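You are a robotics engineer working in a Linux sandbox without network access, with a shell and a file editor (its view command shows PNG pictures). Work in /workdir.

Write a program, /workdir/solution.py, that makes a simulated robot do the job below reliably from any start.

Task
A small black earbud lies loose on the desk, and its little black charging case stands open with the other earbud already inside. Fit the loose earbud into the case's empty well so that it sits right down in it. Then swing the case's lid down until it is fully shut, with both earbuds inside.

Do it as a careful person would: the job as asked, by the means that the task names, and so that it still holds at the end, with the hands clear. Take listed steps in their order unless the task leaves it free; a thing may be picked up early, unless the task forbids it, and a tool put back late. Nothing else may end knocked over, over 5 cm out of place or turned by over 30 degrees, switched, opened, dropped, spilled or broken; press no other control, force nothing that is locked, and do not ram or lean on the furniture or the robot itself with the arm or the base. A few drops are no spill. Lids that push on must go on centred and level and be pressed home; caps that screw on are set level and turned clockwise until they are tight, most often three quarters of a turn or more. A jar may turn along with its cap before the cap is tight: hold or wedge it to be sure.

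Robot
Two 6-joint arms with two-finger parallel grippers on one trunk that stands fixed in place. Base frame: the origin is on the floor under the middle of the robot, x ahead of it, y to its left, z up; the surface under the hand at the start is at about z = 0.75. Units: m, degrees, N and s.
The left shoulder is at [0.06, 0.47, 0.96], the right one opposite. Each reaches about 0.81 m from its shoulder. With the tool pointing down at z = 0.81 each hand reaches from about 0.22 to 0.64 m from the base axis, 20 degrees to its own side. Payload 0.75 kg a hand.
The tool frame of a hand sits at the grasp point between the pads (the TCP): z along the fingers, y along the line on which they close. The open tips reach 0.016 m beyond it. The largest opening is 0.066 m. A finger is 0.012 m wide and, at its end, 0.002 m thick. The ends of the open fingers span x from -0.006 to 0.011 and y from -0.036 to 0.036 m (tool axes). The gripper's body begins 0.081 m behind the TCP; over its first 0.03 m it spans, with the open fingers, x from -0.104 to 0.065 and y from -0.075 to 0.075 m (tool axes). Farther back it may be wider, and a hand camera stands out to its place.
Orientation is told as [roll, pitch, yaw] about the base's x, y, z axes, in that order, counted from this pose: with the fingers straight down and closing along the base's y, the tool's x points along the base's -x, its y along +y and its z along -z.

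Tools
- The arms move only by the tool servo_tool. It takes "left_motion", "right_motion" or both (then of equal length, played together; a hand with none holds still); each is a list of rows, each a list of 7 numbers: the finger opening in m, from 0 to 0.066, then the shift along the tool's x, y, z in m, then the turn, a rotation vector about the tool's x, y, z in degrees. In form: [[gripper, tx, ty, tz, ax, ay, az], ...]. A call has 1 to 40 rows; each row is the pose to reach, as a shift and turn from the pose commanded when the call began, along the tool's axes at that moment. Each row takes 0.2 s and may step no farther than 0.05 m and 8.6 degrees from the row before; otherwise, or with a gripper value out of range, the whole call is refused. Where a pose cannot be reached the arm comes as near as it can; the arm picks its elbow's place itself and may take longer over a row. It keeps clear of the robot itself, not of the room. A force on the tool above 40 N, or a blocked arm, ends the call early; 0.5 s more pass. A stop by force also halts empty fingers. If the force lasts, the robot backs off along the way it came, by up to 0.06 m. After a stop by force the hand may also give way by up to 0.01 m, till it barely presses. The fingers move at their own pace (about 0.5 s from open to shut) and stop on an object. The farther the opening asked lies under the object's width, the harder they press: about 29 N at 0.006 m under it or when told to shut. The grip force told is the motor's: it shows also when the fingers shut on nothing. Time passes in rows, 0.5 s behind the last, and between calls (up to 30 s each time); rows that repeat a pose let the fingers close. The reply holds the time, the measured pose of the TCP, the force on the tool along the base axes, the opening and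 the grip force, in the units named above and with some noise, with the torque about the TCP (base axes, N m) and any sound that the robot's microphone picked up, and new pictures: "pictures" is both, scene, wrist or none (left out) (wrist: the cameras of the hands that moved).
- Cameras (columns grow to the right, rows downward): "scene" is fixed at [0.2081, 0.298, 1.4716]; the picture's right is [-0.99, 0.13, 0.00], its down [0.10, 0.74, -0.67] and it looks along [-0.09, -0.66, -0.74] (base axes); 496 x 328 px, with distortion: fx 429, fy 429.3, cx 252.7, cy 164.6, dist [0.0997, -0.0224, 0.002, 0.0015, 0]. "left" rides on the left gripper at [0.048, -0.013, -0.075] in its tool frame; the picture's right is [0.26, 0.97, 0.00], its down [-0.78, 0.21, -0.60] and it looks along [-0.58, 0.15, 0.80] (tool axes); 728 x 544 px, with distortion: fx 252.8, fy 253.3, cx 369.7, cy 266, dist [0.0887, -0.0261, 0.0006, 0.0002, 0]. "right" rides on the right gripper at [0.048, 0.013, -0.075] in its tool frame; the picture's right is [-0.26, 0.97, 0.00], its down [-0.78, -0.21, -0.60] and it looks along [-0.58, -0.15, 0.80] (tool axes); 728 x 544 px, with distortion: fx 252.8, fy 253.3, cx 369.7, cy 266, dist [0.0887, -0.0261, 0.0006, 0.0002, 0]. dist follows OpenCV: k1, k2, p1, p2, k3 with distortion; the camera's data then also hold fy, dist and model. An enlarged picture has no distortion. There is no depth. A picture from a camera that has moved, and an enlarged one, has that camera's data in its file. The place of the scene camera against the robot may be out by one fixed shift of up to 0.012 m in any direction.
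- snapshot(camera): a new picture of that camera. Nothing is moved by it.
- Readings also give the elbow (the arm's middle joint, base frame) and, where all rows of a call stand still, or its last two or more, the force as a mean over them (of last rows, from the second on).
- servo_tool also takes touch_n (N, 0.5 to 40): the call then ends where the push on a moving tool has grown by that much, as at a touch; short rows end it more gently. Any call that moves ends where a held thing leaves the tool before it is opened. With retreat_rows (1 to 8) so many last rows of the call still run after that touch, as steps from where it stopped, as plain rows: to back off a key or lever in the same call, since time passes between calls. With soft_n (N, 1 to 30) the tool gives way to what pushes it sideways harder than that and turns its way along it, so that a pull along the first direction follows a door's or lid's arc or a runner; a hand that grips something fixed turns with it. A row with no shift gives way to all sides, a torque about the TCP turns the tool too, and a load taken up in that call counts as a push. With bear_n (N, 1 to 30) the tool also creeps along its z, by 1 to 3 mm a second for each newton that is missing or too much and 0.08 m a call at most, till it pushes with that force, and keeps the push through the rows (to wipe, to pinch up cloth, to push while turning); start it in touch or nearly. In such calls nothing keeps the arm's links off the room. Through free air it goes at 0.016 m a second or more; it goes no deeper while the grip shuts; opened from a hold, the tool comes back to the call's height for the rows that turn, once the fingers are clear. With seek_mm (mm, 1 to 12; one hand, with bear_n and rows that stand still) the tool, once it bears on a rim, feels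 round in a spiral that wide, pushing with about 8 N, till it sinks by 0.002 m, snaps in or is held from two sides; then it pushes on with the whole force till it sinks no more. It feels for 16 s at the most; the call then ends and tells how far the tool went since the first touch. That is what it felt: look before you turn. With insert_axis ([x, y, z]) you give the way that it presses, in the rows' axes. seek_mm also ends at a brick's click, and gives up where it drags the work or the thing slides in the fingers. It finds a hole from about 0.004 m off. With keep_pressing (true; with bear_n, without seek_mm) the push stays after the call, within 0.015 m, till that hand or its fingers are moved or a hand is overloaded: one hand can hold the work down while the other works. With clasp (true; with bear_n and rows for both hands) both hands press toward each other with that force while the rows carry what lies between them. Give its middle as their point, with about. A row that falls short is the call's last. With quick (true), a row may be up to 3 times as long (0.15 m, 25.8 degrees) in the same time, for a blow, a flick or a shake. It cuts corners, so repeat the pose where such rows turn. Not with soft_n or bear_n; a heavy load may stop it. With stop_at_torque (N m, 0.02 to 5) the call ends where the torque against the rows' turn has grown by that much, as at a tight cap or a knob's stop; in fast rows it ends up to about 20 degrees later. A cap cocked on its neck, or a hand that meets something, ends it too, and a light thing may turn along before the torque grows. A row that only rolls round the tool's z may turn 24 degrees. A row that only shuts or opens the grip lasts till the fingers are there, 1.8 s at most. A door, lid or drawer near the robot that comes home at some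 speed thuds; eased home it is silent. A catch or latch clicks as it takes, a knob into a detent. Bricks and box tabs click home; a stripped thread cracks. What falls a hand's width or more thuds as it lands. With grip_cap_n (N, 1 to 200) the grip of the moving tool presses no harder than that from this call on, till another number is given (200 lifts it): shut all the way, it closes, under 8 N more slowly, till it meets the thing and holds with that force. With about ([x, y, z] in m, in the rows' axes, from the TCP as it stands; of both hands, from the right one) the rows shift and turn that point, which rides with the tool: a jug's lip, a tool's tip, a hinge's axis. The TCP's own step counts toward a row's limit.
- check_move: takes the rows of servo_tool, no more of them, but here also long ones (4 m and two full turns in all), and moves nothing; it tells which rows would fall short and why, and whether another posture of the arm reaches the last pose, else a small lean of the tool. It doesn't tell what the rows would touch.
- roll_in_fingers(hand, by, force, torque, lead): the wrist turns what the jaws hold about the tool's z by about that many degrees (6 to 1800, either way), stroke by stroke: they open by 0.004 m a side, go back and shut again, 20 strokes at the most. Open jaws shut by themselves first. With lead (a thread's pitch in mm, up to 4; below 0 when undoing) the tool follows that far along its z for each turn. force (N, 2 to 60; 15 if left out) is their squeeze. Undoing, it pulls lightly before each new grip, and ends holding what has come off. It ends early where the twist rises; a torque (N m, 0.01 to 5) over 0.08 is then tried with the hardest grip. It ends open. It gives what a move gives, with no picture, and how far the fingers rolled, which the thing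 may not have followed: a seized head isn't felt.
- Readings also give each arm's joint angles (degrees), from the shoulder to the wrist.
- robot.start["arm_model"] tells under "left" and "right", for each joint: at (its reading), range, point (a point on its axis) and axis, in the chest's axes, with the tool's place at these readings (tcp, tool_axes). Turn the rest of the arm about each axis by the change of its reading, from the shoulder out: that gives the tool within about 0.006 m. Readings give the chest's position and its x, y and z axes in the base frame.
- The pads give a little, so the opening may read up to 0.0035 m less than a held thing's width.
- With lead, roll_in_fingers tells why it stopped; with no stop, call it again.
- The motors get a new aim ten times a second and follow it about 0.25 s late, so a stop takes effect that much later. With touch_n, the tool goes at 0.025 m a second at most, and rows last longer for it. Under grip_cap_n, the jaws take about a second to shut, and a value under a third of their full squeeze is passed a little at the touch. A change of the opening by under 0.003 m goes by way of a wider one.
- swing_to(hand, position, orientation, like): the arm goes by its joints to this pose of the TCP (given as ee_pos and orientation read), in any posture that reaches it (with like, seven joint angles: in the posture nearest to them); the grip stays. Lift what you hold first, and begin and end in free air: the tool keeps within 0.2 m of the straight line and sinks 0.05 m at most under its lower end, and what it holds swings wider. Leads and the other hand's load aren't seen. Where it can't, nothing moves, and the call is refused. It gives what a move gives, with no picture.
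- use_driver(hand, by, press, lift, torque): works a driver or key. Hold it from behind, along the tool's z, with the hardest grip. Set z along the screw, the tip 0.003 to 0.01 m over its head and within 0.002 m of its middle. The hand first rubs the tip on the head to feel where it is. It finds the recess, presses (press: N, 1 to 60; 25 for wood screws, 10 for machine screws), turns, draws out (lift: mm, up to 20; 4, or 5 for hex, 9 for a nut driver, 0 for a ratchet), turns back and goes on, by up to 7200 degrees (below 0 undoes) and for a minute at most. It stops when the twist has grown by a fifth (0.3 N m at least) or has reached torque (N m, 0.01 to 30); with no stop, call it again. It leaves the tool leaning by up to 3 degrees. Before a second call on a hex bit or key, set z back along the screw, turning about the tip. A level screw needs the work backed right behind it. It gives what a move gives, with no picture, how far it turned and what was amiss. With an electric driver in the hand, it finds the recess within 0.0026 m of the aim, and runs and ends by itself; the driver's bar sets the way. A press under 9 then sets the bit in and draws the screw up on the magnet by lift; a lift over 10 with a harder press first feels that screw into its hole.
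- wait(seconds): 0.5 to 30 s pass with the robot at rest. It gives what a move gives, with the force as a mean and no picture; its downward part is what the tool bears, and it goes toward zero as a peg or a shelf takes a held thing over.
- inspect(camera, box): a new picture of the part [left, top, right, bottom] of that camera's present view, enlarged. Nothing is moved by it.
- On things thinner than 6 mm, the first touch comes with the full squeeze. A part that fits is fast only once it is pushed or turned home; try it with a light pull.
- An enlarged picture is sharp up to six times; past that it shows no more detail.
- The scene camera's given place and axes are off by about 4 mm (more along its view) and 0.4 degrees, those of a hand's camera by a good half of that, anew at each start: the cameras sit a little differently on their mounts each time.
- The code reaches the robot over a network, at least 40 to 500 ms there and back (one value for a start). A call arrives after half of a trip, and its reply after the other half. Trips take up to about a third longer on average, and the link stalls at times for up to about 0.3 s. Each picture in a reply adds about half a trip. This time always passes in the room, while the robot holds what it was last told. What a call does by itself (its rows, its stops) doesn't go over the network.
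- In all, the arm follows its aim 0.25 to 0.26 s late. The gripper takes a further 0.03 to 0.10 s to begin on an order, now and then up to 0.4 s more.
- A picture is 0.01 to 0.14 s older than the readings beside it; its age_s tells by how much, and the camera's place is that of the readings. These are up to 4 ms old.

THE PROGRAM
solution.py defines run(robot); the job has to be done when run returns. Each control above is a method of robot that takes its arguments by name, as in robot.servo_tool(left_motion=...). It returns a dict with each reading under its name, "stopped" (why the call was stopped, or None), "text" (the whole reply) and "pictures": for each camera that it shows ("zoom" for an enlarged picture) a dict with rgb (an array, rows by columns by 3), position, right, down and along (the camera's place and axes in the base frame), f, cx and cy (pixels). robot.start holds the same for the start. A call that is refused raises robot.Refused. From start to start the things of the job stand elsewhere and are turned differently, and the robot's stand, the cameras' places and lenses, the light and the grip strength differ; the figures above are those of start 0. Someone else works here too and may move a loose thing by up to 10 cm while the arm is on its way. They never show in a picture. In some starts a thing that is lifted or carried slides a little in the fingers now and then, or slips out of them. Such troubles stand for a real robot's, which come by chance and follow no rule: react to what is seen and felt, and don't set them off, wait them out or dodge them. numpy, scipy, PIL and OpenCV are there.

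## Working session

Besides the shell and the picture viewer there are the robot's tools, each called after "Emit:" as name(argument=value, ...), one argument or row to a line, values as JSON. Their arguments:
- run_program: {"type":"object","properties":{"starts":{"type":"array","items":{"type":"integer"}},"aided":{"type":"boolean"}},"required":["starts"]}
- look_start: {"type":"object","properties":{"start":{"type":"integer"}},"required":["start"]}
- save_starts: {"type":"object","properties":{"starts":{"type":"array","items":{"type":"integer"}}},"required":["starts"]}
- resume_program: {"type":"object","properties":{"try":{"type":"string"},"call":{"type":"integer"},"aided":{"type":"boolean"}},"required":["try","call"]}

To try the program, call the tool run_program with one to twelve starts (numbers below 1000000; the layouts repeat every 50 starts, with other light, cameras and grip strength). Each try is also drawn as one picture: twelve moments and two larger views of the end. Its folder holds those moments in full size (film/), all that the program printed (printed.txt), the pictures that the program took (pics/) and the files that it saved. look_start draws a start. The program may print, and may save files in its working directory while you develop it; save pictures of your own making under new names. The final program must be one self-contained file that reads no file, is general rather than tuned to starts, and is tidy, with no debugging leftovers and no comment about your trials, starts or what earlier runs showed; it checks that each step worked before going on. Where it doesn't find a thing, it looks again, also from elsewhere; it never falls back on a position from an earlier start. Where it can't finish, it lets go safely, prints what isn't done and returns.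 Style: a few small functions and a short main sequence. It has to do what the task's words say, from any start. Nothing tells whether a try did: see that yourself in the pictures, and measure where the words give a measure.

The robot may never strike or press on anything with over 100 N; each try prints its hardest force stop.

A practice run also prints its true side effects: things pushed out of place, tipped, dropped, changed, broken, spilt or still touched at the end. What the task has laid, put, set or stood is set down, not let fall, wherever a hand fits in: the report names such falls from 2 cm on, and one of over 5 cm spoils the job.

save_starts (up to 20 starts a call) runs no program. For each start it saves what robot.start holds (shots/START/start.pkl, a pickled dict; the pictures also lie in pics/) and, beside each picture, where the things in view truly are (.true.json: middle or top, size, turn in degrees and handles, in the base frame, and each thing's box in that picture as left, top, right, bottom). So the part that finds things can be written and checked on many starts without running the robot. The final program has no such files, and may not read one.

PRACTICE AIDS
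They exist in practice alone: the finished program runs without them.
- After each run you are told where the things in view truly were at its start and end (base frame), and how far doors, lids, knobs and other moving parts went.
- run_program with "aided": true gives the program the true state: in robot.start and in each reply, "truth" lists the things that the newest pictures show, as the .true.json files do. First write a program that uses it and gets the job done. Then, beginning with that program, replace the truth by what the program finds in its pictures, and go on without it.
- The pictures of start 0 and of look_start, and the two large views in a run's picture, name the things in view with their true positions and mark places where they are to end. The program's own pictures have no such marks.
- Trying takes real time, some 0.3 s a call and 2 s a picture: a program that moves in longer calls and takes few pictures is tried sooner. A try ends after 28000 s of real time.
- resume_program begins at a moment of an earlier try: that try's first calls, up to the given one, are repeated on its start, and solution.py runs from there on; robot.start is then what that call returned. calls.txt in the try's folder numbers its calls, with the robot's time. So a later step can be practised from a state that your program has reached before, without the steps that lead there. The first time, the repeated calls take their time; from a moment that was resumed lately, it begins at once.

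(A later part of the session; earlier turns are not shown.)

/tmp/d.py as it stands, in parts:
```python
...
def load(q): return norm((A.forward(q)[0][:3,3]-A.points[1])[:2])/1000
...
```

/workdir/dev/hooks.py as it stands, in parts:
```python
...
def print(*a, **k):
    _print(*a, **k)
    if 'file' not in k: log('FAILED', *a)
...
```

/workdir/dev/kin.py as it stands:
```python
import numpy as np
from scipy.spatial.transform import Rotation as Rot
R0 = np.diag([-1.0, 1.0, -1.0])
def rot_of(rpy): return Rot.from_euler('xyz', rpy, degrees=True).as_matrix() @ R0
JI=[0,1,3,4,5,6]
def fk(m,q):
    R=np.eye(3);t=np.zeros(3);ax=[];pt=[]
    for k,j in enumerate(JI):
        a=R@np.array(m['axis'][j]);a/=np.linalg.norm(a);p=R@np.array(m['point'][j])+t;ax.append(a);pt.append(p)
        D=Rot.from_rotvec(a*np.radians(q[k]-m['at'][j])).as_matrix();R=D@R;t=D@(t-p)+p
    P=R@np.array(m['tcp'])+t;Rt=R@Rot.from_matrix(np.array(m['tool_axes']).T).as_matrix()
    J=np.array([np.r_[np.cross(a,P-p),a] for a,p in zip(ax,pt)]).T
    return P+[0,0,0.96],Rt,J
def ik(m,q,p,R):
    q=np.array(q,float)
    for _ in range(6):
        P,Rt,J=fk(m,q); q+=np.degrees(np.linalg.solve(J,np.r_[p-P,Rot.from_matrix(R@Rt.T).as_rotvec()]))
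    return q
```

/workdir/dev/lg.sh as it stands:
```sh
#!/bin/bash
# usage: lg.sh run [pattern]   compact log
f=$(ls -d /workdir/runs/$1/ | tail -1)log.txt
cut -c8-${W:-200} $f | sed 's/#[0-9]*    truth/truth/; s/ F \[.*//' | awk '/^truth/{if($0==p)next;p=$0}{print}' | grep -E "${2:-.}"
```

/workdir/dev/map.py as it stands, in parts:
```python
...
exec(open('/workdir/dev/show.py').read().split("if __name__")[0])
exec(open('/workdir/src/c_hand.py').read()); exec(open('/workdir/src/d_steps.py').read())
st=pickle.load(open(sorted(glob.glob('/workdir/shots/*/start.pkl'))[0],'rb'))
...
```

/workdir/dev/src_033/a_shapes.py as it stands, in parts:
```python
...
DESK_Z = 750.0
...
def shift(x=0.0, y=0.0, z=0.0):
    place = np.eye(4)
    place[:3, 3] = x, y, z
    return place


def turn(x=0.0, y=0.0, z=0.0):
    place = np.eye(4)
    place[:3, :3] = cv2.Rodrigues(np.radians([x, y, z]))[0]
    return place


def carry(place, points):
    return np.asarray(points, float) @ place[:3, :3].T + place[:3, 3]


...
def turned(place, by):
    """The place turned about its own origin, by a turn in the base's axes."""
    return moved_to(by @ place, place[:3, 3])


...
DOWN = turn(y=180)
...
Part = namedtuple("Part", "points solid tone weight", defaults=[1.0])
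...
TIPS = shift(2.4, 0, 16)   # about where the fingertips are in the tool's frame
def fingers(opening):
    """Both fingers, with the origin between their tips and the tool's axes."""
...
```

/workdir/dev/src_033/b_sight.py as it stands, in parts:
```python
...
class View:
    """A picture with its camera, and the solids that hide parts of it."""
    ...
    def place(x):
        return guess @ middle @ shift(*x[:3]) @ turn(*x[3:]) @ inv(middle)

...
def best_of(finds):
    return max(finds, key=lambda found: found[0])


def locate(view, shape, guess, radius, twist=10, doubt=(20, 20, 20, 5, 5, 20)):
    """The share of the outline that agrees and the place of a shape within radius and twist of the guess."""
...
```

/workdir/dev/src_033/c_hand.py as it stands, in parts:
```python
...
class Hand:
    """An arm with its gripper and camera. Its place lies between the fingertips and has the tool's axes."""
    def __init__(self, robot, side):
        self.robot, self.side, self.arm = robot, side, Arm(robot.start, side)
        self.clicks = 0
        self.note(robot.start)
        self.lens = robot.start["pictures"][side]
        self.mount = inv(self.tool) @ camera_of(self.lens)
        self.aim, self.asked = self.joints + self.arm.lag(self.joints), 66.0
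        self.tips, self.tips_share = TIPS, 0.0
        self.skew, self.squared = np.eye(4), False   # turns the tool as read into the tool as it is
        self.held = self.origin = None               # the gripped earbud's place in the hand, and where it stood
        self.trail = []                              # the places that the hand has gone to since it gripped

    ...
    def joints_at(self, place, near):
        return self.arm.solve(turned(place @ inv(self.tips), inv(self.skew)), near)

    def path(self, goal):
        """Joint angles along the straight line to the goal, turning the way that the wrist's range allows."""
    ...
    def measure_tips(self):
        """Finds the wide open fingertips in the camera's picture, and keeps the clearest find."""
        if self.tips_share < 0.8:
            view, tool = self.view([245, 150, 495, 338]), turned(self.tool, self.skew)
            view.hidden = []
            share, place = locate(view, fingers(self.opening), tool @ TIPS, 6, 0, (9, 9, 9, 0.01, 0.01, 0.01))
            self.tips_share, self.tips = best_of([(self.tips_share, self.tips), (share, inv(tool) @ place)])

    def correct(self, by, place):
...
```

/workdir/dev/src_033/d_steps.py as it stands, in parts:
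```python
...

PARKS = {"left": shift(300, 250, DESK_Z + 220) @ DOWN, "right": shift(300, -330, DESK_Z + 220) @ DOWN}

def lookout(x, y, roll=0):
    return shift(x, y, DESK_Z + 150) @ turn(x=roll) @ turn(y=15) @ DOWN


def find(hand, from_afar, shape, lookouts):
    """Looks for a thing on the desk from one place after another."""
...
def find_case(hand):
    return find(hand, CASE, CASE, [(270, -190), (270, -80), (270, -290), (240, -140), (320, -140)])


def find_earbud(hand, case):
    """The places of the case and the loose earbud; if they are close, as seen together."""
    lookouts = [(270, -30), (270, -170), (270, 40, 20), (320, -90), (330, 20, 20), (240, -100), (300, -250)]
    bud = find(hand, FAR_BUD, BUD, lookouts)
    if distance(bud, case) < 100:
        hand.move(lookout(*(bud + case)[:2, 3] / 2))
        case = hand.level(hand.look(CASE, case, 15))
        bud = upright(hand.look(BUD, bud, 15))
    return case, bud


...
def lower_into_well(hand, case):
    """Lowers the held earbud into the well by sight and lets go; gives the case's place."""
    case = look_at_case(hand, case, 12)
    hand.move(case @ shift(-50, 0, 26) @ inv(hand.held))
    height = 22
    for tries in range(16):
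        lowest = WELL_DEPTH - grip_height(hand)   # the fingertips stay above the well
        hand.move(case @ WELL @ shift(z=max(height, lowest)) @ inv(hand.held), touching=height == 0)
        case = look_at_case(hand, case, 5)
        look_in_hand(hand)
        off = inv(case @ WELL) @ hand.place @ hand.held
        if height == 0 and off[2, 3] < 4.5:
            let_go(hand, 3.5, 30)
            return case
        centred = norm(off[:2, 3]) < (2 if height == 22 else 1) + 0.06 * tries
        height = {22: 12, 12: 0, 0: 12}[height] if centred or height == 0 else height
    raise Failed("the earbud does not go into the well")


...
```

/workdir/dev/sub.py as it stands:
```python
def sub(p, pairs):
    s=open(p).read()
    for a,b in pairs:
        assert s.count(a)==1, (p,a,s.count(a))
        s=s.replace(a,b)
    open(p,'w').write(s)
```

```bash
cd /workdir && W=190 dev/lg.sh 034_start40 'move|locate|truth|FAILED|opening' | awk '/does not go into/{n++} n>=3{print}' | sed -n 38,75p
```

```text
truth ([0.331, -0.005, 0.759], -105.0, 0) ([0.293, -0.135, 0.759], -85.0, 0) 104.7
#364 locate v204 4 share 0.61 [270.9 -33.9 890.6 | 0.1 -164.9 0.5] vs guess [0.3 1.7 0.3 | -0.0 0.0 0.0]
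#365 locate v206 3 share 0.94 [343.7 -1.7 745.8 | 1.3 -2.0 -107.6] vs guess [-0.4 2.2 -4.2 | 2.1 -0.1 -2.7]
#365 locate v207 3 share 0.62 [194.1 -149.5 731.5 | 2.0 -4.5 177.2] vs guess [4.6 9.0 -18.5 | -2.9 -1.3 -2.7]
#365 locate v208 3 share 0.64 [354.8 2.0 711.7 | -4.8 -4.3 159.5] vs guess [-14.0 -4.4 -38.3 | -3.1 3.4 -20.4]
#365 locate v209 3 share 0.61 [341.1 5.2 751.4 | -0.7 -4.1 1.0] vs guess [0.4 -0.7 1.4 | -0.7 -4.1 1.0]
#366 locate v210 3 share 0.94 [343.3 -1.6 747.8 | 3.3 -2.5 -106.9] vs guess [-0.0 -0.3 2.0 | 1.3 1.1 0.7]
#367 opening 26.0 -> 26.1 0.0 [269.7 -30.7 899.2 | yaw 0.2 tilt 17.5]
#369 opening 24.0 -> 24.2 0.0 [270.3 -30.1 899.2 | yaw 0.2 tilt 17.4]
#370 move r [336.3 -1.5 811.1 | yaw -16.9 tilt 6.0] d 113.8 err [-0.32  0.78  0.45] [-0.02  0.16  0.31]
truth ([0.331, -0.005, 0.759], -105.0, 0) None 104.7
#371 locate v211 3 share 0.95 [333.2 2.3 747.1 | 1.1 -0.3 -106.4] vs guess [-2.7 -4.1 2.0 | 0.8 0.6 0.6]
#372 move r [332.3 1.9 768.2 | yaw -16.4 tilt 6.0] d 43.8 err [1.4  1.73 0.87] [ 0.18 -0.25 -0.04]
#373 locate v212 3 share 0.98 [331.2 2.2 747.2 | 0.3 0.4 -105.9] vs guess [0.1 -1.2 0.0 | -0.1 0.4 0.5]
#374 move r [331.2 2.0 768.2 | yaw -15.9 tilt 6.0] d 3.3 err [-0.36 -0.42 -1.54] [ 0.01  0.15 -0.11]
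#375 locate v213 3 share 0.97 [331.3 2.1 747.0 | 0.4 0.4 -105.8] vs guess [-0.1 0.1 -0.2 | -0.1 0.4 0.1]
#376 move r [331.3 1.9 753.0 | yaw -15.8 tilt 6.0] d 13.7 err [0.   0.45 2.75] [-0.1   0.02  0.14]
#377 locate v214 3 share 0.97 [330.9 1.9 747.2 | 0.0 0.1 -105.5] vs guess [0.1 -0.3 0.2 | -0.0 0.1 0.2]
#378 move r [330.9 1.9 753.2 | yaw -15.5 tilt 6.0] d 2.7 err [0.27 0.42 2.66] [ 0.01 -0.13 -0.21]
#379 locate v215 3 share 0.96 [331.0 1.9 747.2 | 0.0 0.1 -105.5] vs guess [-0.0 0.0 -0.0 | -0.0 0.1 0.0]
#380 move r [331.0 1.9 753.2 | yaw -15.5 tilt 6.0] d 2.7 err [0.44 0.81 2.69] [ 0.17 -0.2  -0.07]
#381 locate v216 3 share 0.96 [330.9 1.8 747.2 | -0.0 0.0 -105.5] vs guess [0.1 0.0 0.0 | -0.0 0.0 0.0]
#382 move r [330.9 1.8 753.2 | yaw -15.5 tilt 6.0] d 2.8 err [0.35 0.81 2.69] [ 0.16 -0.21 -0.01]
#383 locate v217 3 share 0.97 [330.9 1.8 747.2 | 0.0 -0.0 -105.5] vs guess [-0.1 -0.0 0.0 | 0.0 -0.0 -0.0]
#384 move r [330.9 1.8 753.2 | yaw -15.5 tilt 6.0] d 2.9 err [0.9  1.47 2.65] [ 0.33 -0.35 -0.01]
#385 locate v218 3 share 0.97 [331.0 1.7 747.3 | -0.0 -0.1 -105.5] vs guess [0.1 0.1 0.1 | 0.1 -0.1 0.0]
#386 move r [331.0 1.8 753.3 | yaw -15.5 tilt 6.0] d 3.3 err [0.77 1.55 2.46] [ 0.32 -0.21  0.09]
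#387 locate v219 3 share 0.97 [331.0 1.8 747.2 | 0.0 0.1 -105.5] vs guess [-0.0 0.0 -0.1 | -0.0 0.0 -0.0]
#388 move r [331.0 1.7 753.2 | yaw -15.5 tilt 6.0] d 3.3 err [0.36 0.53 2.41] [ 0.   -0.04 -0.07]
#389 locate v220 3 share 0.98 [331.0 1.8 747.2 | 0.1 0.1 -105.4] vs guess [-0.1 -0.1 -0.0 | -0.0 0.1 0.0]
#390 move r [331.0 1.8 753.2 | yaw -15.4 tilt 6.0] d 2.8 err [0.5  0.69 2.43] [ 0.06 -0.06 -0.03]
#391 locate v221 3 share 0.96 [331.0 1.9 747.3 | 0.0 0.1 -105.4] vs guess [-0.1 -0.0 0.1 | -0.1 0.1 -0.0]
#391 FAILED Trouble: the hand does not come to rest over the earbud
#393 move r [331.5 2.5 815.6 | yaw -15.5 tilt 5.9] d 60.0 err [-2.28 -3.18 -7.11] [-0.57  0.57 -0.02]
#395 move r [300.0 -330.0 970.0 | yaw 0.0 tilt 0.0] d 367.9 err [-0.81 -0.45 -6.63] [ 0.45 -0.11  0.08]
#397 move l [300.0 250.0 970.0 | yaw 0.0 tilt 0.0] d 2.2 err [-0.37  0.   -0.  ] [-0.  -0.1 -0.1]
#398 move r [270.0 -190.0 900.0 | yaw 0.0 tilt 15.0] d 156.8 err [-0.3  -0.56 -3.57] [-0.53  0.51 -0.11]
#399 opening 66 -> 66.19999999999999 0.1 [269.6 -190.9 896.6 | yaw -0.2 tilt 15.6]
```

```bash
cd /workdir && grep -E 'locate v[0-9]+ 4 ' runs/034_start40/log.txt | cut -c8-200 | sed 's/\[[^]]*\] vs/vs/'; cat dev/show.py | head -40; V=$(grep -E 'locate v[0-9]+ 4 ' runs/034_start40/log.txt | sed 's/.*locate v\([0-9]*\) .*/\1/' | head -6 | tr '\n' ' '); python3 dev/show.py 034_start40 3 520 $V
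```

```text
#4 locate v0 4 share 0.64 vs guess [1.0 2.7 -3.0 | 0.0 0.0 -0.0]
#8 locate v7 4 share 0.63 vs guess [0.1 1.7 0.3 | 0.0 0.0 -0.0]
#14 locate v11 4 share 0.60 vs guess [0.1 1.7 0.6 | -0.0 0.0 0.0]
#30 locate v20 4 share 0.62 vs guess [1.1 2.8 -3.2 | 0.0 0.0 -0.0]
#37 locate v29 4 share 0.61 vs guess [0.2 1.7 0.5 | -0.0 0.0 0.0]
#132 locate v75 4 share 0.61 vs guess [1.0 2.7 -2.9 | 0.0 0.0 -0.0]
#139 locate v84 4 share 0.59 vs guess [0.1 1.7 0.7 | -0.0 0.0 0.0]
#240 locate v133 4 share 0.64 vs guess [2.7 4.5 -7.1 | -0.0 0.0 0.0]
#247 locate v142 4 share 0.62 vs guess [0.0 1.7 0.7 | -0.0 0.0 0.0]
#357 locate v195 4 share 0.71 vs guess [2.9 4.6 -7.4 | 0.0 0.0 -0.0]
#364 locate v204 4 share 0.61 vs guess [0.3 1.7 0.3 | -0.0 0.0 0.0]
#400 locate v222 4 share 0.67 vs guess [2.7 4.5 -6.8 | 0.0 0.0 -0.0]
#407 locate v231 4 share 0.63 vs guess [-0.0 1.7 1.0 | -0.0 0.0 0.0]
#441 locate v248 4 share 0.67 vs guess [2.8 4.5 -7.1 | 0.0 0.0 0.0]
#448 locate v257 4 share 0.62 vs guess [0.1 1.7 0.7 | -0.0 0.0 0.0]
"""usage: show.py rundir cols width v0 v1 ...  -> /tmp/m.png"""
import sys,pickle,glob; sys.path.insert(0,'/workdir/dev')
exec(open('/workdir/src/a_shapes.py').read()+open('/workdir/src/b_sight.py').read())
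from mont import mont
np.set_printoptions(precision=2,suppress=True,linewidth=200)
def load(run): return pickle.load(open(sorted(glob.glob(f'/workdir/runs/{run}/views.pkl'))[-1],'rb'))
def view_of(r):
    pic=dict(r['pic'],rgb=np.ascontiguousarray(cv2.imdecode(r['jpg'],1)[...,::-1])); return View(pic,r['camera'],r['hidden']),[Part(*p) for p in r['shape']]
def draw(v,shape,place,img=None,col=(0,255,0)):
    if img is None: img=np.ascontiguousarray((255*(v.picture['rgb']/255.)**0.65).astype(np.uint8))
    pts=outline(v,shape,place,5,v.cover())[0]
    for p in v.project(carry(place,pts)): cv2.circle(img,tuple(np.round(p*8).astype(int)),9,col,-1,cv2.LINE_AA,3)
    return img
def P(place): return '[%.1f %.1f %.1f | %.1f %.1f %.1f]' % (*place[:3, 3], *rotvec(place))
if __name__=='__main__':
    V=load(sys.argv[1]); ims=[];labs=[]
    for k in sys.argv[4:]:
        img=None
        for kk,col in zip(k.split('+'),[(0,255,0),(255,0,255),(0,200,255)]):
            r=V[int(kk)]; v,shape=view_of(r); img=draw(v,shape,r['res'][1],img,col)
        ims.append(img); labs.append('v%s #%d %.2f'%(k,r['n'],r['res'][0]))
    mont(ims,'/tmp/m.png',int(sys.argv[2]),int(sys.argv[3]),1.0,labs)
```

View /tmp/m.png

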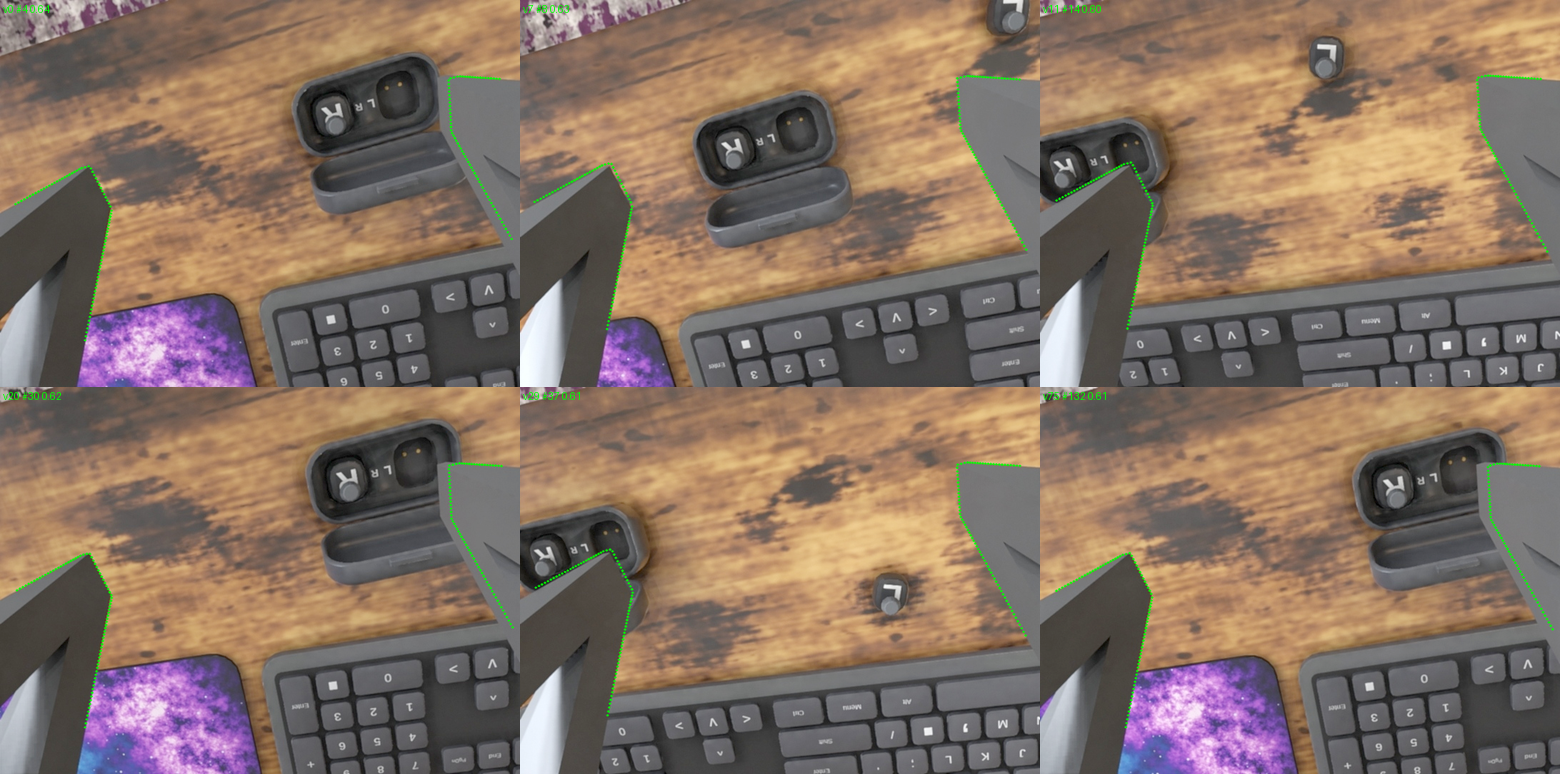

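```bash
cd /workdir && python3 - <<'E'
import json,glob,collections
seen={}
for f in glob.glob('shots/*/pics/*.true.json')+glob.glob('shots/*/*.true.json')+glob.glob('runs/*/pics/*.true.json'):
    try: T=json.load(open(f))
    except Exception as e: continue
    T=T if isinstance(T,list) else T.get('things',T)
    for t in T:
        c=t.get('centre') or t.get('top') or t.get('middle')
        if c and 'key' not in t['name'] and 'earbud' not in t['name']:
            s=t.get('size')
            if s and c[2]+s[2]/2>0.80 and -0.9<c[1]<0.8 and c[0]<0.7:
                seen.setdefault(t['name'],set()).add((tuple(c),tuple(s),t.get('yaw'),t.get('tilt')))
for k,v in seen.items():
    v=sorted(v); print(k,len(v),v[0], v[-1][0])
E
python3 - <<'E'
import json,glob
for f in glob.glob('/workdir/shots/*/pics/*.true.json'):
    T=json.load(open(f)); T=T if isinstance(T,list) else T.get('things',T)
    m=[t for t in T if t['name'] in('right monitor','left monitor')]
    if len(m)==2: print(f); [print(t) for t in m]; break
E
tail -3 runs/033_start41/calls.txt; ls runs/033_start41; grep -n "" dev/kin.py | head -5
```

```text
upright mouse 1 ((0.448, -0.395, 0.792), (0.077, 0.111, 0.077), -102.0, 0) (0.448, -0.395, 0.792)
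/workdir/shots/38/pics/000_scene.true.json
{'name': 'right monitor', 'centre': [0.356, -0.529, 1.235], 'handles': [[0.351, -0.519, 1.409]], 'moves': 'turns', 'axis': [0.61, 0.79, -0.03], 'pivot': [0.387, -0.553, 1.237], 'now': -0.0, 'shut_open': [0.0, 14.0], 'box': [433, -4, 512, 84]}
{'name': 'left monitor', 'centre': [0.535, -0.027, 1.23], 'handles': [[0.523, -0.025, 1.403]], 'moves': 'turns', 'axis': [0.1, 1.0, -0.01], 'pivot': [0.574, -0.031, 1.232], 'now': -0.0, 'shut_open': [0.0, 14.0], 'box': [183, -2, 411, 52]}
130 228.7 s servo_tool
131 231.3 s servo_tool
132 235.1 s servo_tool
calls.txt
film
film.png
pics
printed.txt
solution.py
1:import numpy as np
2:from scipy.spatial.transform import Rotation as Rot
3:R0 = np.diag([-1.0, 1.0, -1.0])
4:def rot_of(rpy): return Rot.from_euler('xyz', rpy, degrees=True).as_matrix() @ R0
5:JI=[0,1,3,4,5,6]
```

```bash
cd /workdir && cat > dev/monit.py <<'E'
import pickle,glob,json,sys,numpy as np
ns={}
exec(''.join(open(f).read() for f in sorted(glob.glob('/workdir/src/*.py'))),ns); globals().update(ns)
class R: pass
def hand(k,side='right'):
    r=R(); r.start=pickle.load(open(f'/workdir/shots/{k}/start.pkl','rb')); return Hand(r,side)
def chain(h,joints):
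    link,pts=np.eye(4),[]
    for point,axis,by in zip(h.arm.points,h.arm.axes,joints-h.arm.at):
        pts.append(carry(link,point)); link=link@shift(*point)@turn(*axis*by)@shift(*-point)
    return np.array(pts),link@h.arm.tool
BOX=np.array([[x,y,z] for x in np.linspace(-104,65,5) for y in np.linspace(-75,75,5) for z in (-81,-111,-150)])
def boxdist(p,c,axis,half):
    a=np.array([*axis,0]);a=a/norm(a); n=np.cross([0,0,1],a); q=np.abs((p-c)@np.c_[a,n,[0,0,1]])-half
    return norm(np.maximum(q,0),axis=1)+np.minimum(q.max(1),0)
def clear(h,joints,off):
    pts,tool=chain(h,joints); line=np.vstack([np.linspace(a,b,12) for a,b in zip(pts,pts[1:])]); out=[]
    for c,axis in (([356,-529,1235],[.61,.79]),([535,-27,1230],[.1,1])):
        c=np.array(c)+[*off,0]; half=np.array([305,12,180])
        out.append((boxdist(carry(tool,BOX),c,axis,half).min(),boxdist(line,c,axis,half).min()-45))
    return np.array(out).ravel()
OFFS=[(0,0),(-50,0),(0,-50),(-50,-50)]
def worst(h,place): 
    j=h.joints_at(place,h.joints); return np.min([clear(h,j,o) for o in OFFS],0).round().astype(int)
def offset(k):
    for f in glob.glob(f'/workdir/shots/{k}/pics/*.true.json'):
        T=json.load(open(f)); T=T if isinstance(T,list) else T.get('things',T)
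        for t in T:
            if t['name']=='earbud case lid': return (round(t['centre'][0]*1000-309),round(t['centre'][1]*1000+150))
if __name__=='__main__':
    S={}
    for k in range(40):
        h=hand(k); o=offset(k); l=hand(k,'left')
        if o: S.setdefault(o,[]).append((k,tuple(h.place[:3,3].round().astype(int).tolist()),int(clear(h,h.joints,o).min()),int(clear(l,l.joints,o).min())))
    for o,v in S.items(): print(o,v[:6])
    h=hand(0); print('  gripper/right mon, arm/right mon, gripper/left mon, arm/left mon')
    for p in [(300,-330),(250,-330),(250,-300),(240,-280),(230,-330),(220,-300)]: print('park',p,worst(h,shift(*p,970)@DOWN),h.joints_at(shift(*p,970)@DOWN,h.joints).round())
    for s in [(270,-190),(270,-80),(270,-290),(240,-140),(320,-140),(270,-30),(270,-170),(270,40,20),(320,-90),(330,20,20),(240,-100),(300,-250),(270,-250),(270,-240)]: print('look',s,worst(h,lookout(*s)))
    l=hand(0,'left')
    for p in [(300,250),(250,250),(270,280)]: print('left park',p,worst(l,shift(*p,970)@DOWN))
    for s in [(270,30),(300,100),(250,50)]: print('left look',s,worst(l,lookout(*s)))
E
python3 dev/monit.py
```

```text
(0, 0) [(0, (321, -361, 1045), -11, 58), (1, (345, -287, 1042), 14, 67), (2, (315, -311, 957), 23, 122), (4, (272, -316, 1009), 54, 121), (5, (303, -286, 952), 48, 128), (6, (271, -317, 1042), 54, 57)]
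(0, -50) [(3, (299, -444, 1039), -8, 64), (17, (313, -334, 1009), 41, 63), (20, (260, -326, 969), 88, 126)]
(-50, -50) [(21, (303, -335, 1040), 9, 78), (30, (223, -353, 1049), 61, 77)]
(-50, 0) [(25, (228, -350, 1017), 28, 72), (34, (285, -303, 947), 11, 71)]
  gripper/right mon, arm/right mon, gripper/left mon, arm/left mon
park (300, -330) [-8 67 36 95] [ 30. -13. 118.   0.  75.  30.]
park (250, -330) [ 24 107  86 145] [ 36. -21. 126.   0.  75.  36.]
park (250, -300) [ 42 125  86 147] [ 41. -17. 123.   0.  75.  41.]
park (240, -280) [ 62 145  97 159] [ 46. -16. 121.   0.  75.  46.]
park (230, -330) [ 40 123 106 165] [ 39. -24. 128.   0.  76.  39.]
park (220, -300) [ 66 149 116 177] [ 46. -22. 126.   0.  76.  46.]
look (270, -190) [ 66 133  37  83]
look (270, -80) [144 178  47  94]
look (270, -290) [22 71 32 73]
look (240, -140) [119 175  70 118]
look (320, -140) [ 71 128  17  38]
look (270, -30) [189 183  52  99]
look (270, -170) [ 78 145  39  85]
look (270, 40, 20) [222 183  64  99]
look (320, -90) [119 157  17  43]
look (330, 20, 20) [192 171   4  37]
look (240, -100) [145 179  74 122]
look (300, -250) [22 72 17 47]
look (270, -250) [34 96 32 77]
look (270, -240) [ 39 102  33  78]
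left park (300, 250) [462 515  86 152]
left park (250, 250) [473 533 136 202]
left park (270, 280) [497 553 119 185]
left look (270, 30) [246 302  58 105]
left look (300, 100) [308 355  37  82]
left look (250, 50) [271 329  79 127]
```

```bash
cd /workdir && cat > dev/tips.py <<'E'
"""collects all recorded fingertip views: {run: [(picture, side)]}"""
import sys,pickle,glob,json,os
from PIL import Image
exec(open('/workdir/src/a_shapes.py').read()+open('/workdir/src/b_sight.py').read())
np.set_printoptions(precision=1,suppress=True,linewidth=200)
D={}
for d in sorted(glob.glob('/workdir/runs/0[23]*_start*')):
    for f in sorted(glob.glob(d+'/pics/*_zoom.json')):
        j=json.load(open(f))
        if not D: print(j)
        D.setdefault(os.path.basename(d),[]).append((f,j))
        break
print(len(D))
E
python3 dev/tips.py | cut -c1-900; for d in runs/02[6-9]* runs/03[01]*; do echo -n "$(basename $d): "; grep -E 'locate v[0-9]+ 4 ' $d/log.txt | sed 's/.*share \([0-9.]*\).*vs guess \[\([^|]*\)|.*/\1 (\2)/' | head -4 | tr '\n' ' '; echo; done
```

```text
{'position': [0.2513, -0.1756, 0.9978], 'right': [0.2471, 0.9663, -0.0719], 'down': [0.9034, -0.2029, 0.3776], 'along': [0.3503, -0.1583, -0.9232], 'f': 740.7, 'cx': 363.2, 'cy': 333.6, 'age_s': 0.032}
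82
026_start168: 0.86 (4.7 -3.5 -2.7 ) 0.73 (2.0 -0.5 -2.5 ) 0.85 (2.1 -0.5 -2.1 ) 
026_start169: 0.98 (-0.7 -0.4 5.0 ) 0.61 (-0.2 -1.1 1.0 ) 0.88 (-0.1 -1.0 0.7 ) 
026_start178: 0.96 (2.0 2.8 1.0 ) 0.46 (4.6 0.7 0.7 ) 0.79 (6.2 2.3 -2.9 ) 0.88 (6.1 2.3 -3.1 ) 
027_start122: 0.65 (-0.3 -1.2 5.8 ) 0.77 (-0.2 -1.0 5.5 ) 0.70 (-0.2 -1.0 5.5 ) 0.67 (-0.4 -1.2 6.1 ) 
027_start130: 0.79 (1.9 -0.7 -0.4 ) 0.64 (1.8 -0.7 -0.5 ) 0.78 (1.8 -0.7 -0.5 ) 0.66 (1.7 -0.8 -0.0 ) 
027_start131: 0.84 (0.3 1.7 -2.0 ) 
027_start133: 0.59 (4.2 0.1 -0.3 ) 0.70 (4.4 0.1 0.5 ) 0.76 (4.3 0.1 0.7 ) 
027_start134: 0.75 (-0.1 3.2 -1.3 ) 0.73 (-0.1 3.2 -1.3 ) 0.77 (-0.1 3.2 -1.3 ) 0.75 (0.0 3.2 -1.8 ) 
027_start135: 0.71 (1.8 0.1 3.7 ) 0.85 (1.8 0.1 3.6 ) 
027_start137: 0.59 (5.5 -0.5 -2.3 ) 0.84 (5.6 -0.4 -2.3 ) 
027_start170: 0.85 (0.0 -0.3 2.8 ) 
028_start201: 0.64 (3.6 1.9 -1.9 ) 0.74 (2.8 0.9 1.0 ) 0.66 (2.8 0.9 1.2 ) 0.76 (2.7 0.9 0.4 ) 
028_start203: 0.84 (-1.7 -0.7 1.5 ) 
028_start205: 0.63 (-0.5 -2.1 1.8 ) 0.80 (-0.3 -1.7 0.7 ) 0.73 (-0.3 -1.7 0.8 ) 0.63 (-0.6 -2.0 1.9 ) 
028_start207: 0.57 (0.9 1.4 2.7 ) 0.62 (1.1 1.4 4.4 ) 0.70 (1.0 1.4 4.5 ) 
028_start209: 0.76 (-0.3 -1.4 -1.8 ) 0.91 (-0.3 -1.4 -1.6 ) 
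028_start211: 0.63 (1.6 -2.8 0.9 ) 0.90 (1.6 -2.8 0.8 ) 
028_start213: 0.66 (-0.3 0.7 2.4 ) 0.94 (-0.2 0.8 2.0 ) 0.75 (2.0 1.3 5.0 ) 0.74 (2.0 1.3 5.0 ) 
028_start215: 0.79 (2.6 0.4 -0.3 ) 0.79 (2.6 0.4 -0.2 ) 0.79 (2.7 0.4 0.2 ) 0.69 (2.4 0.3 -0.0 ) 
028_start217: 0.86 (-1.2 0.8 0.6 ) 
028_start222: 0.73 (-0.7 -1.8 3.4 ) 0.84 (-0.6 -1.7 3.3 ) 
029_start222: 0.72 (-0.7 -1.8 3.4 ) 0.82 (-0.6 -1.7 3.3 ) 
029_start251: 0.69 (1.9 -3.5 0.4 ) 0.86 (1.9 -3.6 0.6 ) 
029_start253: 0.79 (0.9 -1.2 2.0 ) 0.62 (0.9 -1.3 2.1 ) 0.92 (1.0 -1.2 2.0 ) 
029_start265: 0.67 (2.5 -0.3 3.1 ) 0.76 (2.5 -0.3 3.2 ) 0.79 (2.5 -0.3 3.4 ) 0.77 (2.5 -0.3 3.3 ) 
030_start201: 0.64 (3.6 1.9 -1.9 ) 0.75 (2.9 0.9 1.0 ) 0.65 (2.8 0.9 1.2 ) 0.71 (2.8 0.9 1.0 ) 
030_start205: 0.63 (-0.5 -2.0 1.6 ) 0.77 (-0.3 -1.7 0.8 ) 0.75 (-0.3 -1.7 0.8 ) 0.74 (-0.4 -1.7 1.0 ) 
030_start217: 0.88 (-1.2 0.8 0.5 ) 
030_start222: 0.73 (-0.6 -1.8 3.4 ) 0.84 (-0.6 -1.7 3.3 ) 
030_start251: 0.67 (1.9 -3.5 0.4 ) 0.84 (1.9 -3.6 0.6 ) 
030_start265: 0.66 (2.5 -0.3 3.3 ) 0.73 (2.5 -0.3 3.2 ) 0.76 (2.5 -0.3 3.4 ) 0.66 (2.6 -0.3 3.0 ) 
031_start268: 0.96 (0.3 -0.5 2.1 ) 0.64 (2.3 2.0 -0.3 ) 0.81 (2.4 2.0 0.1 ) 
031_start271: 0.80 (2.1 -2.7 -2.1 ) 0.65 (2.1 -2.7 -2.1 ) 0.82 (2.0 -2.7 -2.0 ) 0.75 (2.2 -0.4 1.9 ) 
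031_start284: 0.73 (2.1 1.3 4.2 ) 0.74 (2.2 1.3 4.2 ) 0.54 (2.1 3.3 1.3 ) 0.62 (2.3 3.4 1.6 ) 
```

```bash
cd /workdir && cat > dev/tips.py <<'E'
"""collects all recorded fingertip views of the right hand -> dev/tips.pkl"""
import sys,pickle,glob,json,os
from PIL import Image
exec(open('/workdir/src/a_shapes.py').read()+open('/workdir/src/b_sight.py').read())
D={}
for d in sorted(glob.glob('/workdir/runs/0[234]*_start*')):
    if not os.path.exists(d+'/views.pkl') or int(os.path.basename(d)[:3])<26: continue
    V=[r for r in pickle.load(open(d+'/views.pkl','rb')) if r['kind']=='locate' and len(r['shape'])==4]
    L=[]
    for r in V:
        pic=dict(r['pic'],rgb=np.ascontiguousarray(cv2.imdecode(r['jpg'],1)[...,::-1]))
        rel=inv(r['guess'])@r['camera']
        L.append((pic,rel,[Part(*p) for p in r['shape']]))
    for side in (1,-1):
        M=[l for l in L if np.sign(l[1][1,3])==side]
        if len(M)>=2: D[os.path.basename(d)[2:].replace('_start','-')+'rl'[side<0]]=M[:5]
pickle.dump(D,open('/workdir/dev/tips.pkl','wb')); print(len(D))
E
python3 dev/tips.py; cat > dev/tips2.py <<'E'
import pickle
from multiprocessing import Pool
exec(open('/workdir/src/a_shapes.py').read()+open('/workdir/src/b_sight.py').read())
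D=pickle.load(open('/workdir/dev/tips.pkl','rb'))
def f(pic,rel,shape,rgb):
    s,p=locate(View(dict(pic,rgb=rgb),rel),shape,np.eye(4),6,0,(9,9,9,.01,.01,.01)); return s,p[:3,3]
def warm(rgb): return np.repeat(np.clip(rgb[...,:1].astype(int)-rgb[...,2:]+0,0,255),3,2)
def job(k):
    out=[]
    for mode in (lambda x:x,warm):
        acc=0;row=[]
        for pic,rel,shape in D[k][:3]:
            acc=np.maximum(acc,mode(pic['rgb'])); row.append(f(pic,rel,shape,acc))
        out.append(row)
    return k,out
if __name__=='__main__':
    cv2.setNumThreads(1)
    for k,out in Pool().map(job,list(D)):
        print(k.ljust(7),' || '.join(' '.join('%.2f(%.1f %.1f %.1f)'%(s,*p) if i==len(row)-1 else '%.2f(%.1f)'%(s,p[2]) for i,(s,p) in enumerate(row)) for row in out))
E
python3 dev/tips2.py
```

```text
33
6-168r  0.72(-2.4) 0.99(2.0 -0.5 -2.3) || 0.62(-2.5) 0.93(2.0 -0.5 -2.4)
6-169r  0.61(1.0) 0.93(-0.1 -1.0 0.7) || 0.54(0.9) 0.85(-0.1 -1.0 0.7)
6-178r  0.56(-3.0) 0.92(-3.1) 0.98(6.1 2.3 -3.1) || 0.43(0.2) 0.93(-3.2) 0.92(6.1 2.3 -3.1)
7-122r  0.65(5.8) 0.96(5.5) 1.00(-0.2 -1.0 5.5) || 0.67(5.6) 0.95(5.4) 0.97(-0.1 -1.0 5.4)
7-130r  0.79(-0.4) 0.80(-0.4) 0.85(1.8 -0.7 -0.4) || 0.59(-0.5) 0.59(-0.6) 0.64(1.9 -0.7 -0.5)
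7-133r  0.58(-0.3) 0.83(-0.1) 0.84(4.3 0.1 0.5) || 0.57(-0.2) 0.79(-0.1) 0.89(4.4 0.1 0.3)
7-134r  0.75(-1.3) 0.87(-1.3) 0.91(-0.1 3.2 -1.3) || 0.31(-5.5) 0.41(-1.2) 0.67(-0.1 3.2 -1.3)
7-135r  0.71(3.6) 0.96(1.8 0.1 3.6) || 0.66(3.6) 0.92(1.8 0.1 3.5)
7-137r  0.57(-2.3) 0.93(5.6 -0.4 -2.4) || 0.58(-2.3) 0.90(5.6 -0.4 -2.4)
8-201r  0.64(-1.9) 0.85(0.3) 0.85(2.7 0.9 0.3) || 0.67(0.3) 0.79(0.3) 0.81(2.7 0.9 0.3)
8-205r  0.62(1.8) 0.91(0.9) 0.99(-0.2 -1.7 0.9) || 0.64(1.1) 0.87(0.8) 0.97(-0.2 -1.7 0.8)
8-207r  0.55(2.7) 0.65(2.9) 0.72(0.9 1.4 2.9) || 0.57(2.7) 0.62(2.8) 0.69(0.9 1.4 2.9)
8-209r  0.76(-1.8) 0.99(-0.3 -1.4 -1.7) || 0.64(-1.9) 0.86(-0.3 -1.4 -1.8)
8-211r  0.63(0.9) 1.00(1.6 -2.8 0.9) || 0.60(0.9) 0.94(1.7 -2.8 0.8)
8-213r  0.65(2.4) 0.95(-0.2 0.8 2.1) || 0.62(2.3) 0.88(-0.2 0.8 2.0)
8-213l  0.75(5.0) 0.74(2.0 1.3 5.0) || 0.74(4.9) 0.74(2.0 1.3 4.9)
8-215r  0.79(-0.3) 0.87(-0.3) 0.88(2.6 0.4 -0.3) || 0.71(-0.3) 0.84(-0.3) 0.86(2.6 0.4 -0.3)
8-222r  0.73(3.4) 0.99(-0.6 -1.7 3.3) || 0.66(3.3) 0.94(-0.6 -1.7 3.2)
9-222r  0.73(3.4) 0.98(-0.6 -1.7 3.3) || 0.67(3.4) 0.94(-0.6 -1.7 3.2)
9-251r  0.68(0.3) 0.97(1.8 -3.6 0.5) || 0.72(0.5) 0.91(1.9 -3.6 0.5)
9-253r  0.78(2.0) 0.89(2.0) 0.99(1.0 -1.3 2.0) || 0.84(1.9) 0.91(1.9) 0.96(1.0 -1.3 1.9)
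9-265r  0.66(3.2) 0.97(3.2) 1.00(2.5 -0.3 3.2) || 0.70(3.3) 0.96(3.2) 0.97(2.5 -0.3 3.2)
0-201r  0.64(-1.9) 0.85(0.3) 0.85(2.7 0.9 0.4) || 0.65(0.3) 0.78(0.3) 0.81(2.7 0.9 0.3)
0-205r  0.62(1.7) 0.90(0.9) 1.00(-0.2 -1.7 0.9) || 0.64(1.1) 0.88(0.8) 0.96(-0.2 -1.7 0.8)
0-222r  0.73(3.4) 0.98(-0.6 -1.7 3.3) || 0.66(3.3) 0.93(-0.6 -1.7 3.2)
0-251r  0.67(0.1) 0.96(1.8 -3.6 0.5) || 0.69(0.5) 0.91(1.9 -3.6 0.5)
0-265r  0.65(3.3) 0.95(3.2) 1.00(2.5 -0.3 3.2) || 0.69(3.3) 0.95(3.2) 0.97(2.5 -0.3 3.2)
1-268r  0.63(-0.3) 0.90(2.3 2.0 -0.3) || 0.61(-0.4) 0.93(2.4 2.0 -0.3)
1-271r  0.75(1.9) 0.78(1.9) 0.79(2.2 -0.4 1.9) || 0.54(1.8) 0.54(1.8) 0.60(2.2 -0.4 1.8)
1-271l  0.79(-2.1) 0.87(-2.1) 0.92(2.1 -2.7 -2.2) || 0.68(-2.1) 0.71(-2.1) 0.71(2.1 -2.7 -2.2)
1-284r  0.53(1.3) 0.78(1.5) 0.78(2.3 3.4 1.5) || 0.19(-0.6) 0.44(1.7) 0.67(2.2 3.4 1.4)
1-284l  0.74(4.2) 0.80(4.2) 0.97(2.0 1.3 4.6) || 0.66(4.2) 0.66(4.2) 0.84(2.0 1.2 4.5)
4-40r   0.63(-3.0) 0.79(-0.6) 0.84(0.0 1.7 -0.5) || 0.62(-0.5) 0.83(-0.5) 0.83(0.0 1.7 -0.5)
```

```bash
cd /workdir && python3 - <<'E'
exec(open('dev/sub.py').read())
sub('src/c_hand.py',[
('''        self.tips, self.tips_share = TIPS, 0.0
''','''        self.tips, self.tips_share, self.lightest = TIPS, 0.0, 0
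'''),
('''        """Finds the wide open fingertips in the camera's picture, and keeps the clearest find."""
        if self.tips_share < 0.8:
            view, tool = self.view([245, 150, 495, 338]), turned(self.tool, self.skew)
            view.hidden = []
            share, place = locate(view, fingers(self.opening), tool @ TIPS, 6, 0, (9, 9, 9, 0.01, 0.01, 0.01))
            self.tips_share, self.tips = best_of([(self.tips_share, self.tips), (share, inv(tool) @ place)])
''','''        """Finds the wide open fingertips in the lightest pixels of all their pictures, free of dark things behind."""
        if self.tips_share < 0.9:
            picture, tool = self.view([245, 150, 495, 338]).picture, turned(self.tool, self.skew)
            self.lightest = np.maximum(self.lightest, picture["rgb"])
            view = View({**picture, "rgb": self.lightest}, self.camera)
            self.tips_share, place = locate(view, fingers(self.opening), tool @ TIPS, 6, 0, [9] * 3 + [0.01] * 3)
            self.tips = inv(tool) @ place
''')])
sub('src/d_steps.py',[
('"right": shift(300, -330, DESK_Z + 220) @ DOWN}','"right": shift(230, -290, DESK_Z + 220) @ DOWN}'),
('[(270, -190), (270, -80), (270, -290), (240, -140), (320, -140)]','[(270, -190), (270, -80), (250, -280), (240, -140), (300, -140)]'),
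('[(270, -30), (270, -170), (270, 40, 20), (320, -90), (330, 20, 20), (240, -100), (300, -250)]','[(270, -30), (270, -170), (270, 40, 20), (300, -90), (300, 10, 20), (240, -100), (260, -250)]'),
('if height == 0 and off[2, 3] < 4.5:','if height == 0 and off[2, 3] < 4.5 + 0.1 * tries:'),
])
E
awk 'length>120{print FILENAME": "FNR}' src/*.py; python3 - <<'E'
import sys; sys.path.insert(0,'/workdir/dev')
from monit import *
h=hand(0)
print('park',worst(h,PARKS['right']))
for s in [(250,-280),(300,-140),(300,-90),(300,10,20),(260,-250)]: print(s,worst(h,lookout(*s)))
# way from the start to the first lookout, and on to the park
for k in (0,3,21,25,34):
    h=hand(k); o=offset(k); print(k,o,[int(clear(h,j,o).min()) for j in h.path(lookout(270,-190))])
E
./build.sh
```

```text
park [ 64 147 106 168]
(250, -280) [32 93 51 94]
(300, -140) [ 78 142  19  58]
(300, -90) [123 171  22  63]
(300, 10, 20) [187 176  32  66]
(260, -250) [ 40 104  41  87]
0 (0, 0) [-11, -1, 9, 21, 32, 43, 55, 66, 76, 79, 84]
3 (0, -50) [-8, -3, 8, 20, 33, 45, 57, 69, 81, 82, 84, 86, 89]
21 (-50, -50) [9, 18, 27, 31, 32, 33, 34, 35, 36, 41]
25 (-50, 0) [28, 32, 35, 39, 42, 46, 50, 46, 39, 37]
34 (-50, 0) [11, 21, 30, 36, 34, 37]
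938 solution.py
```

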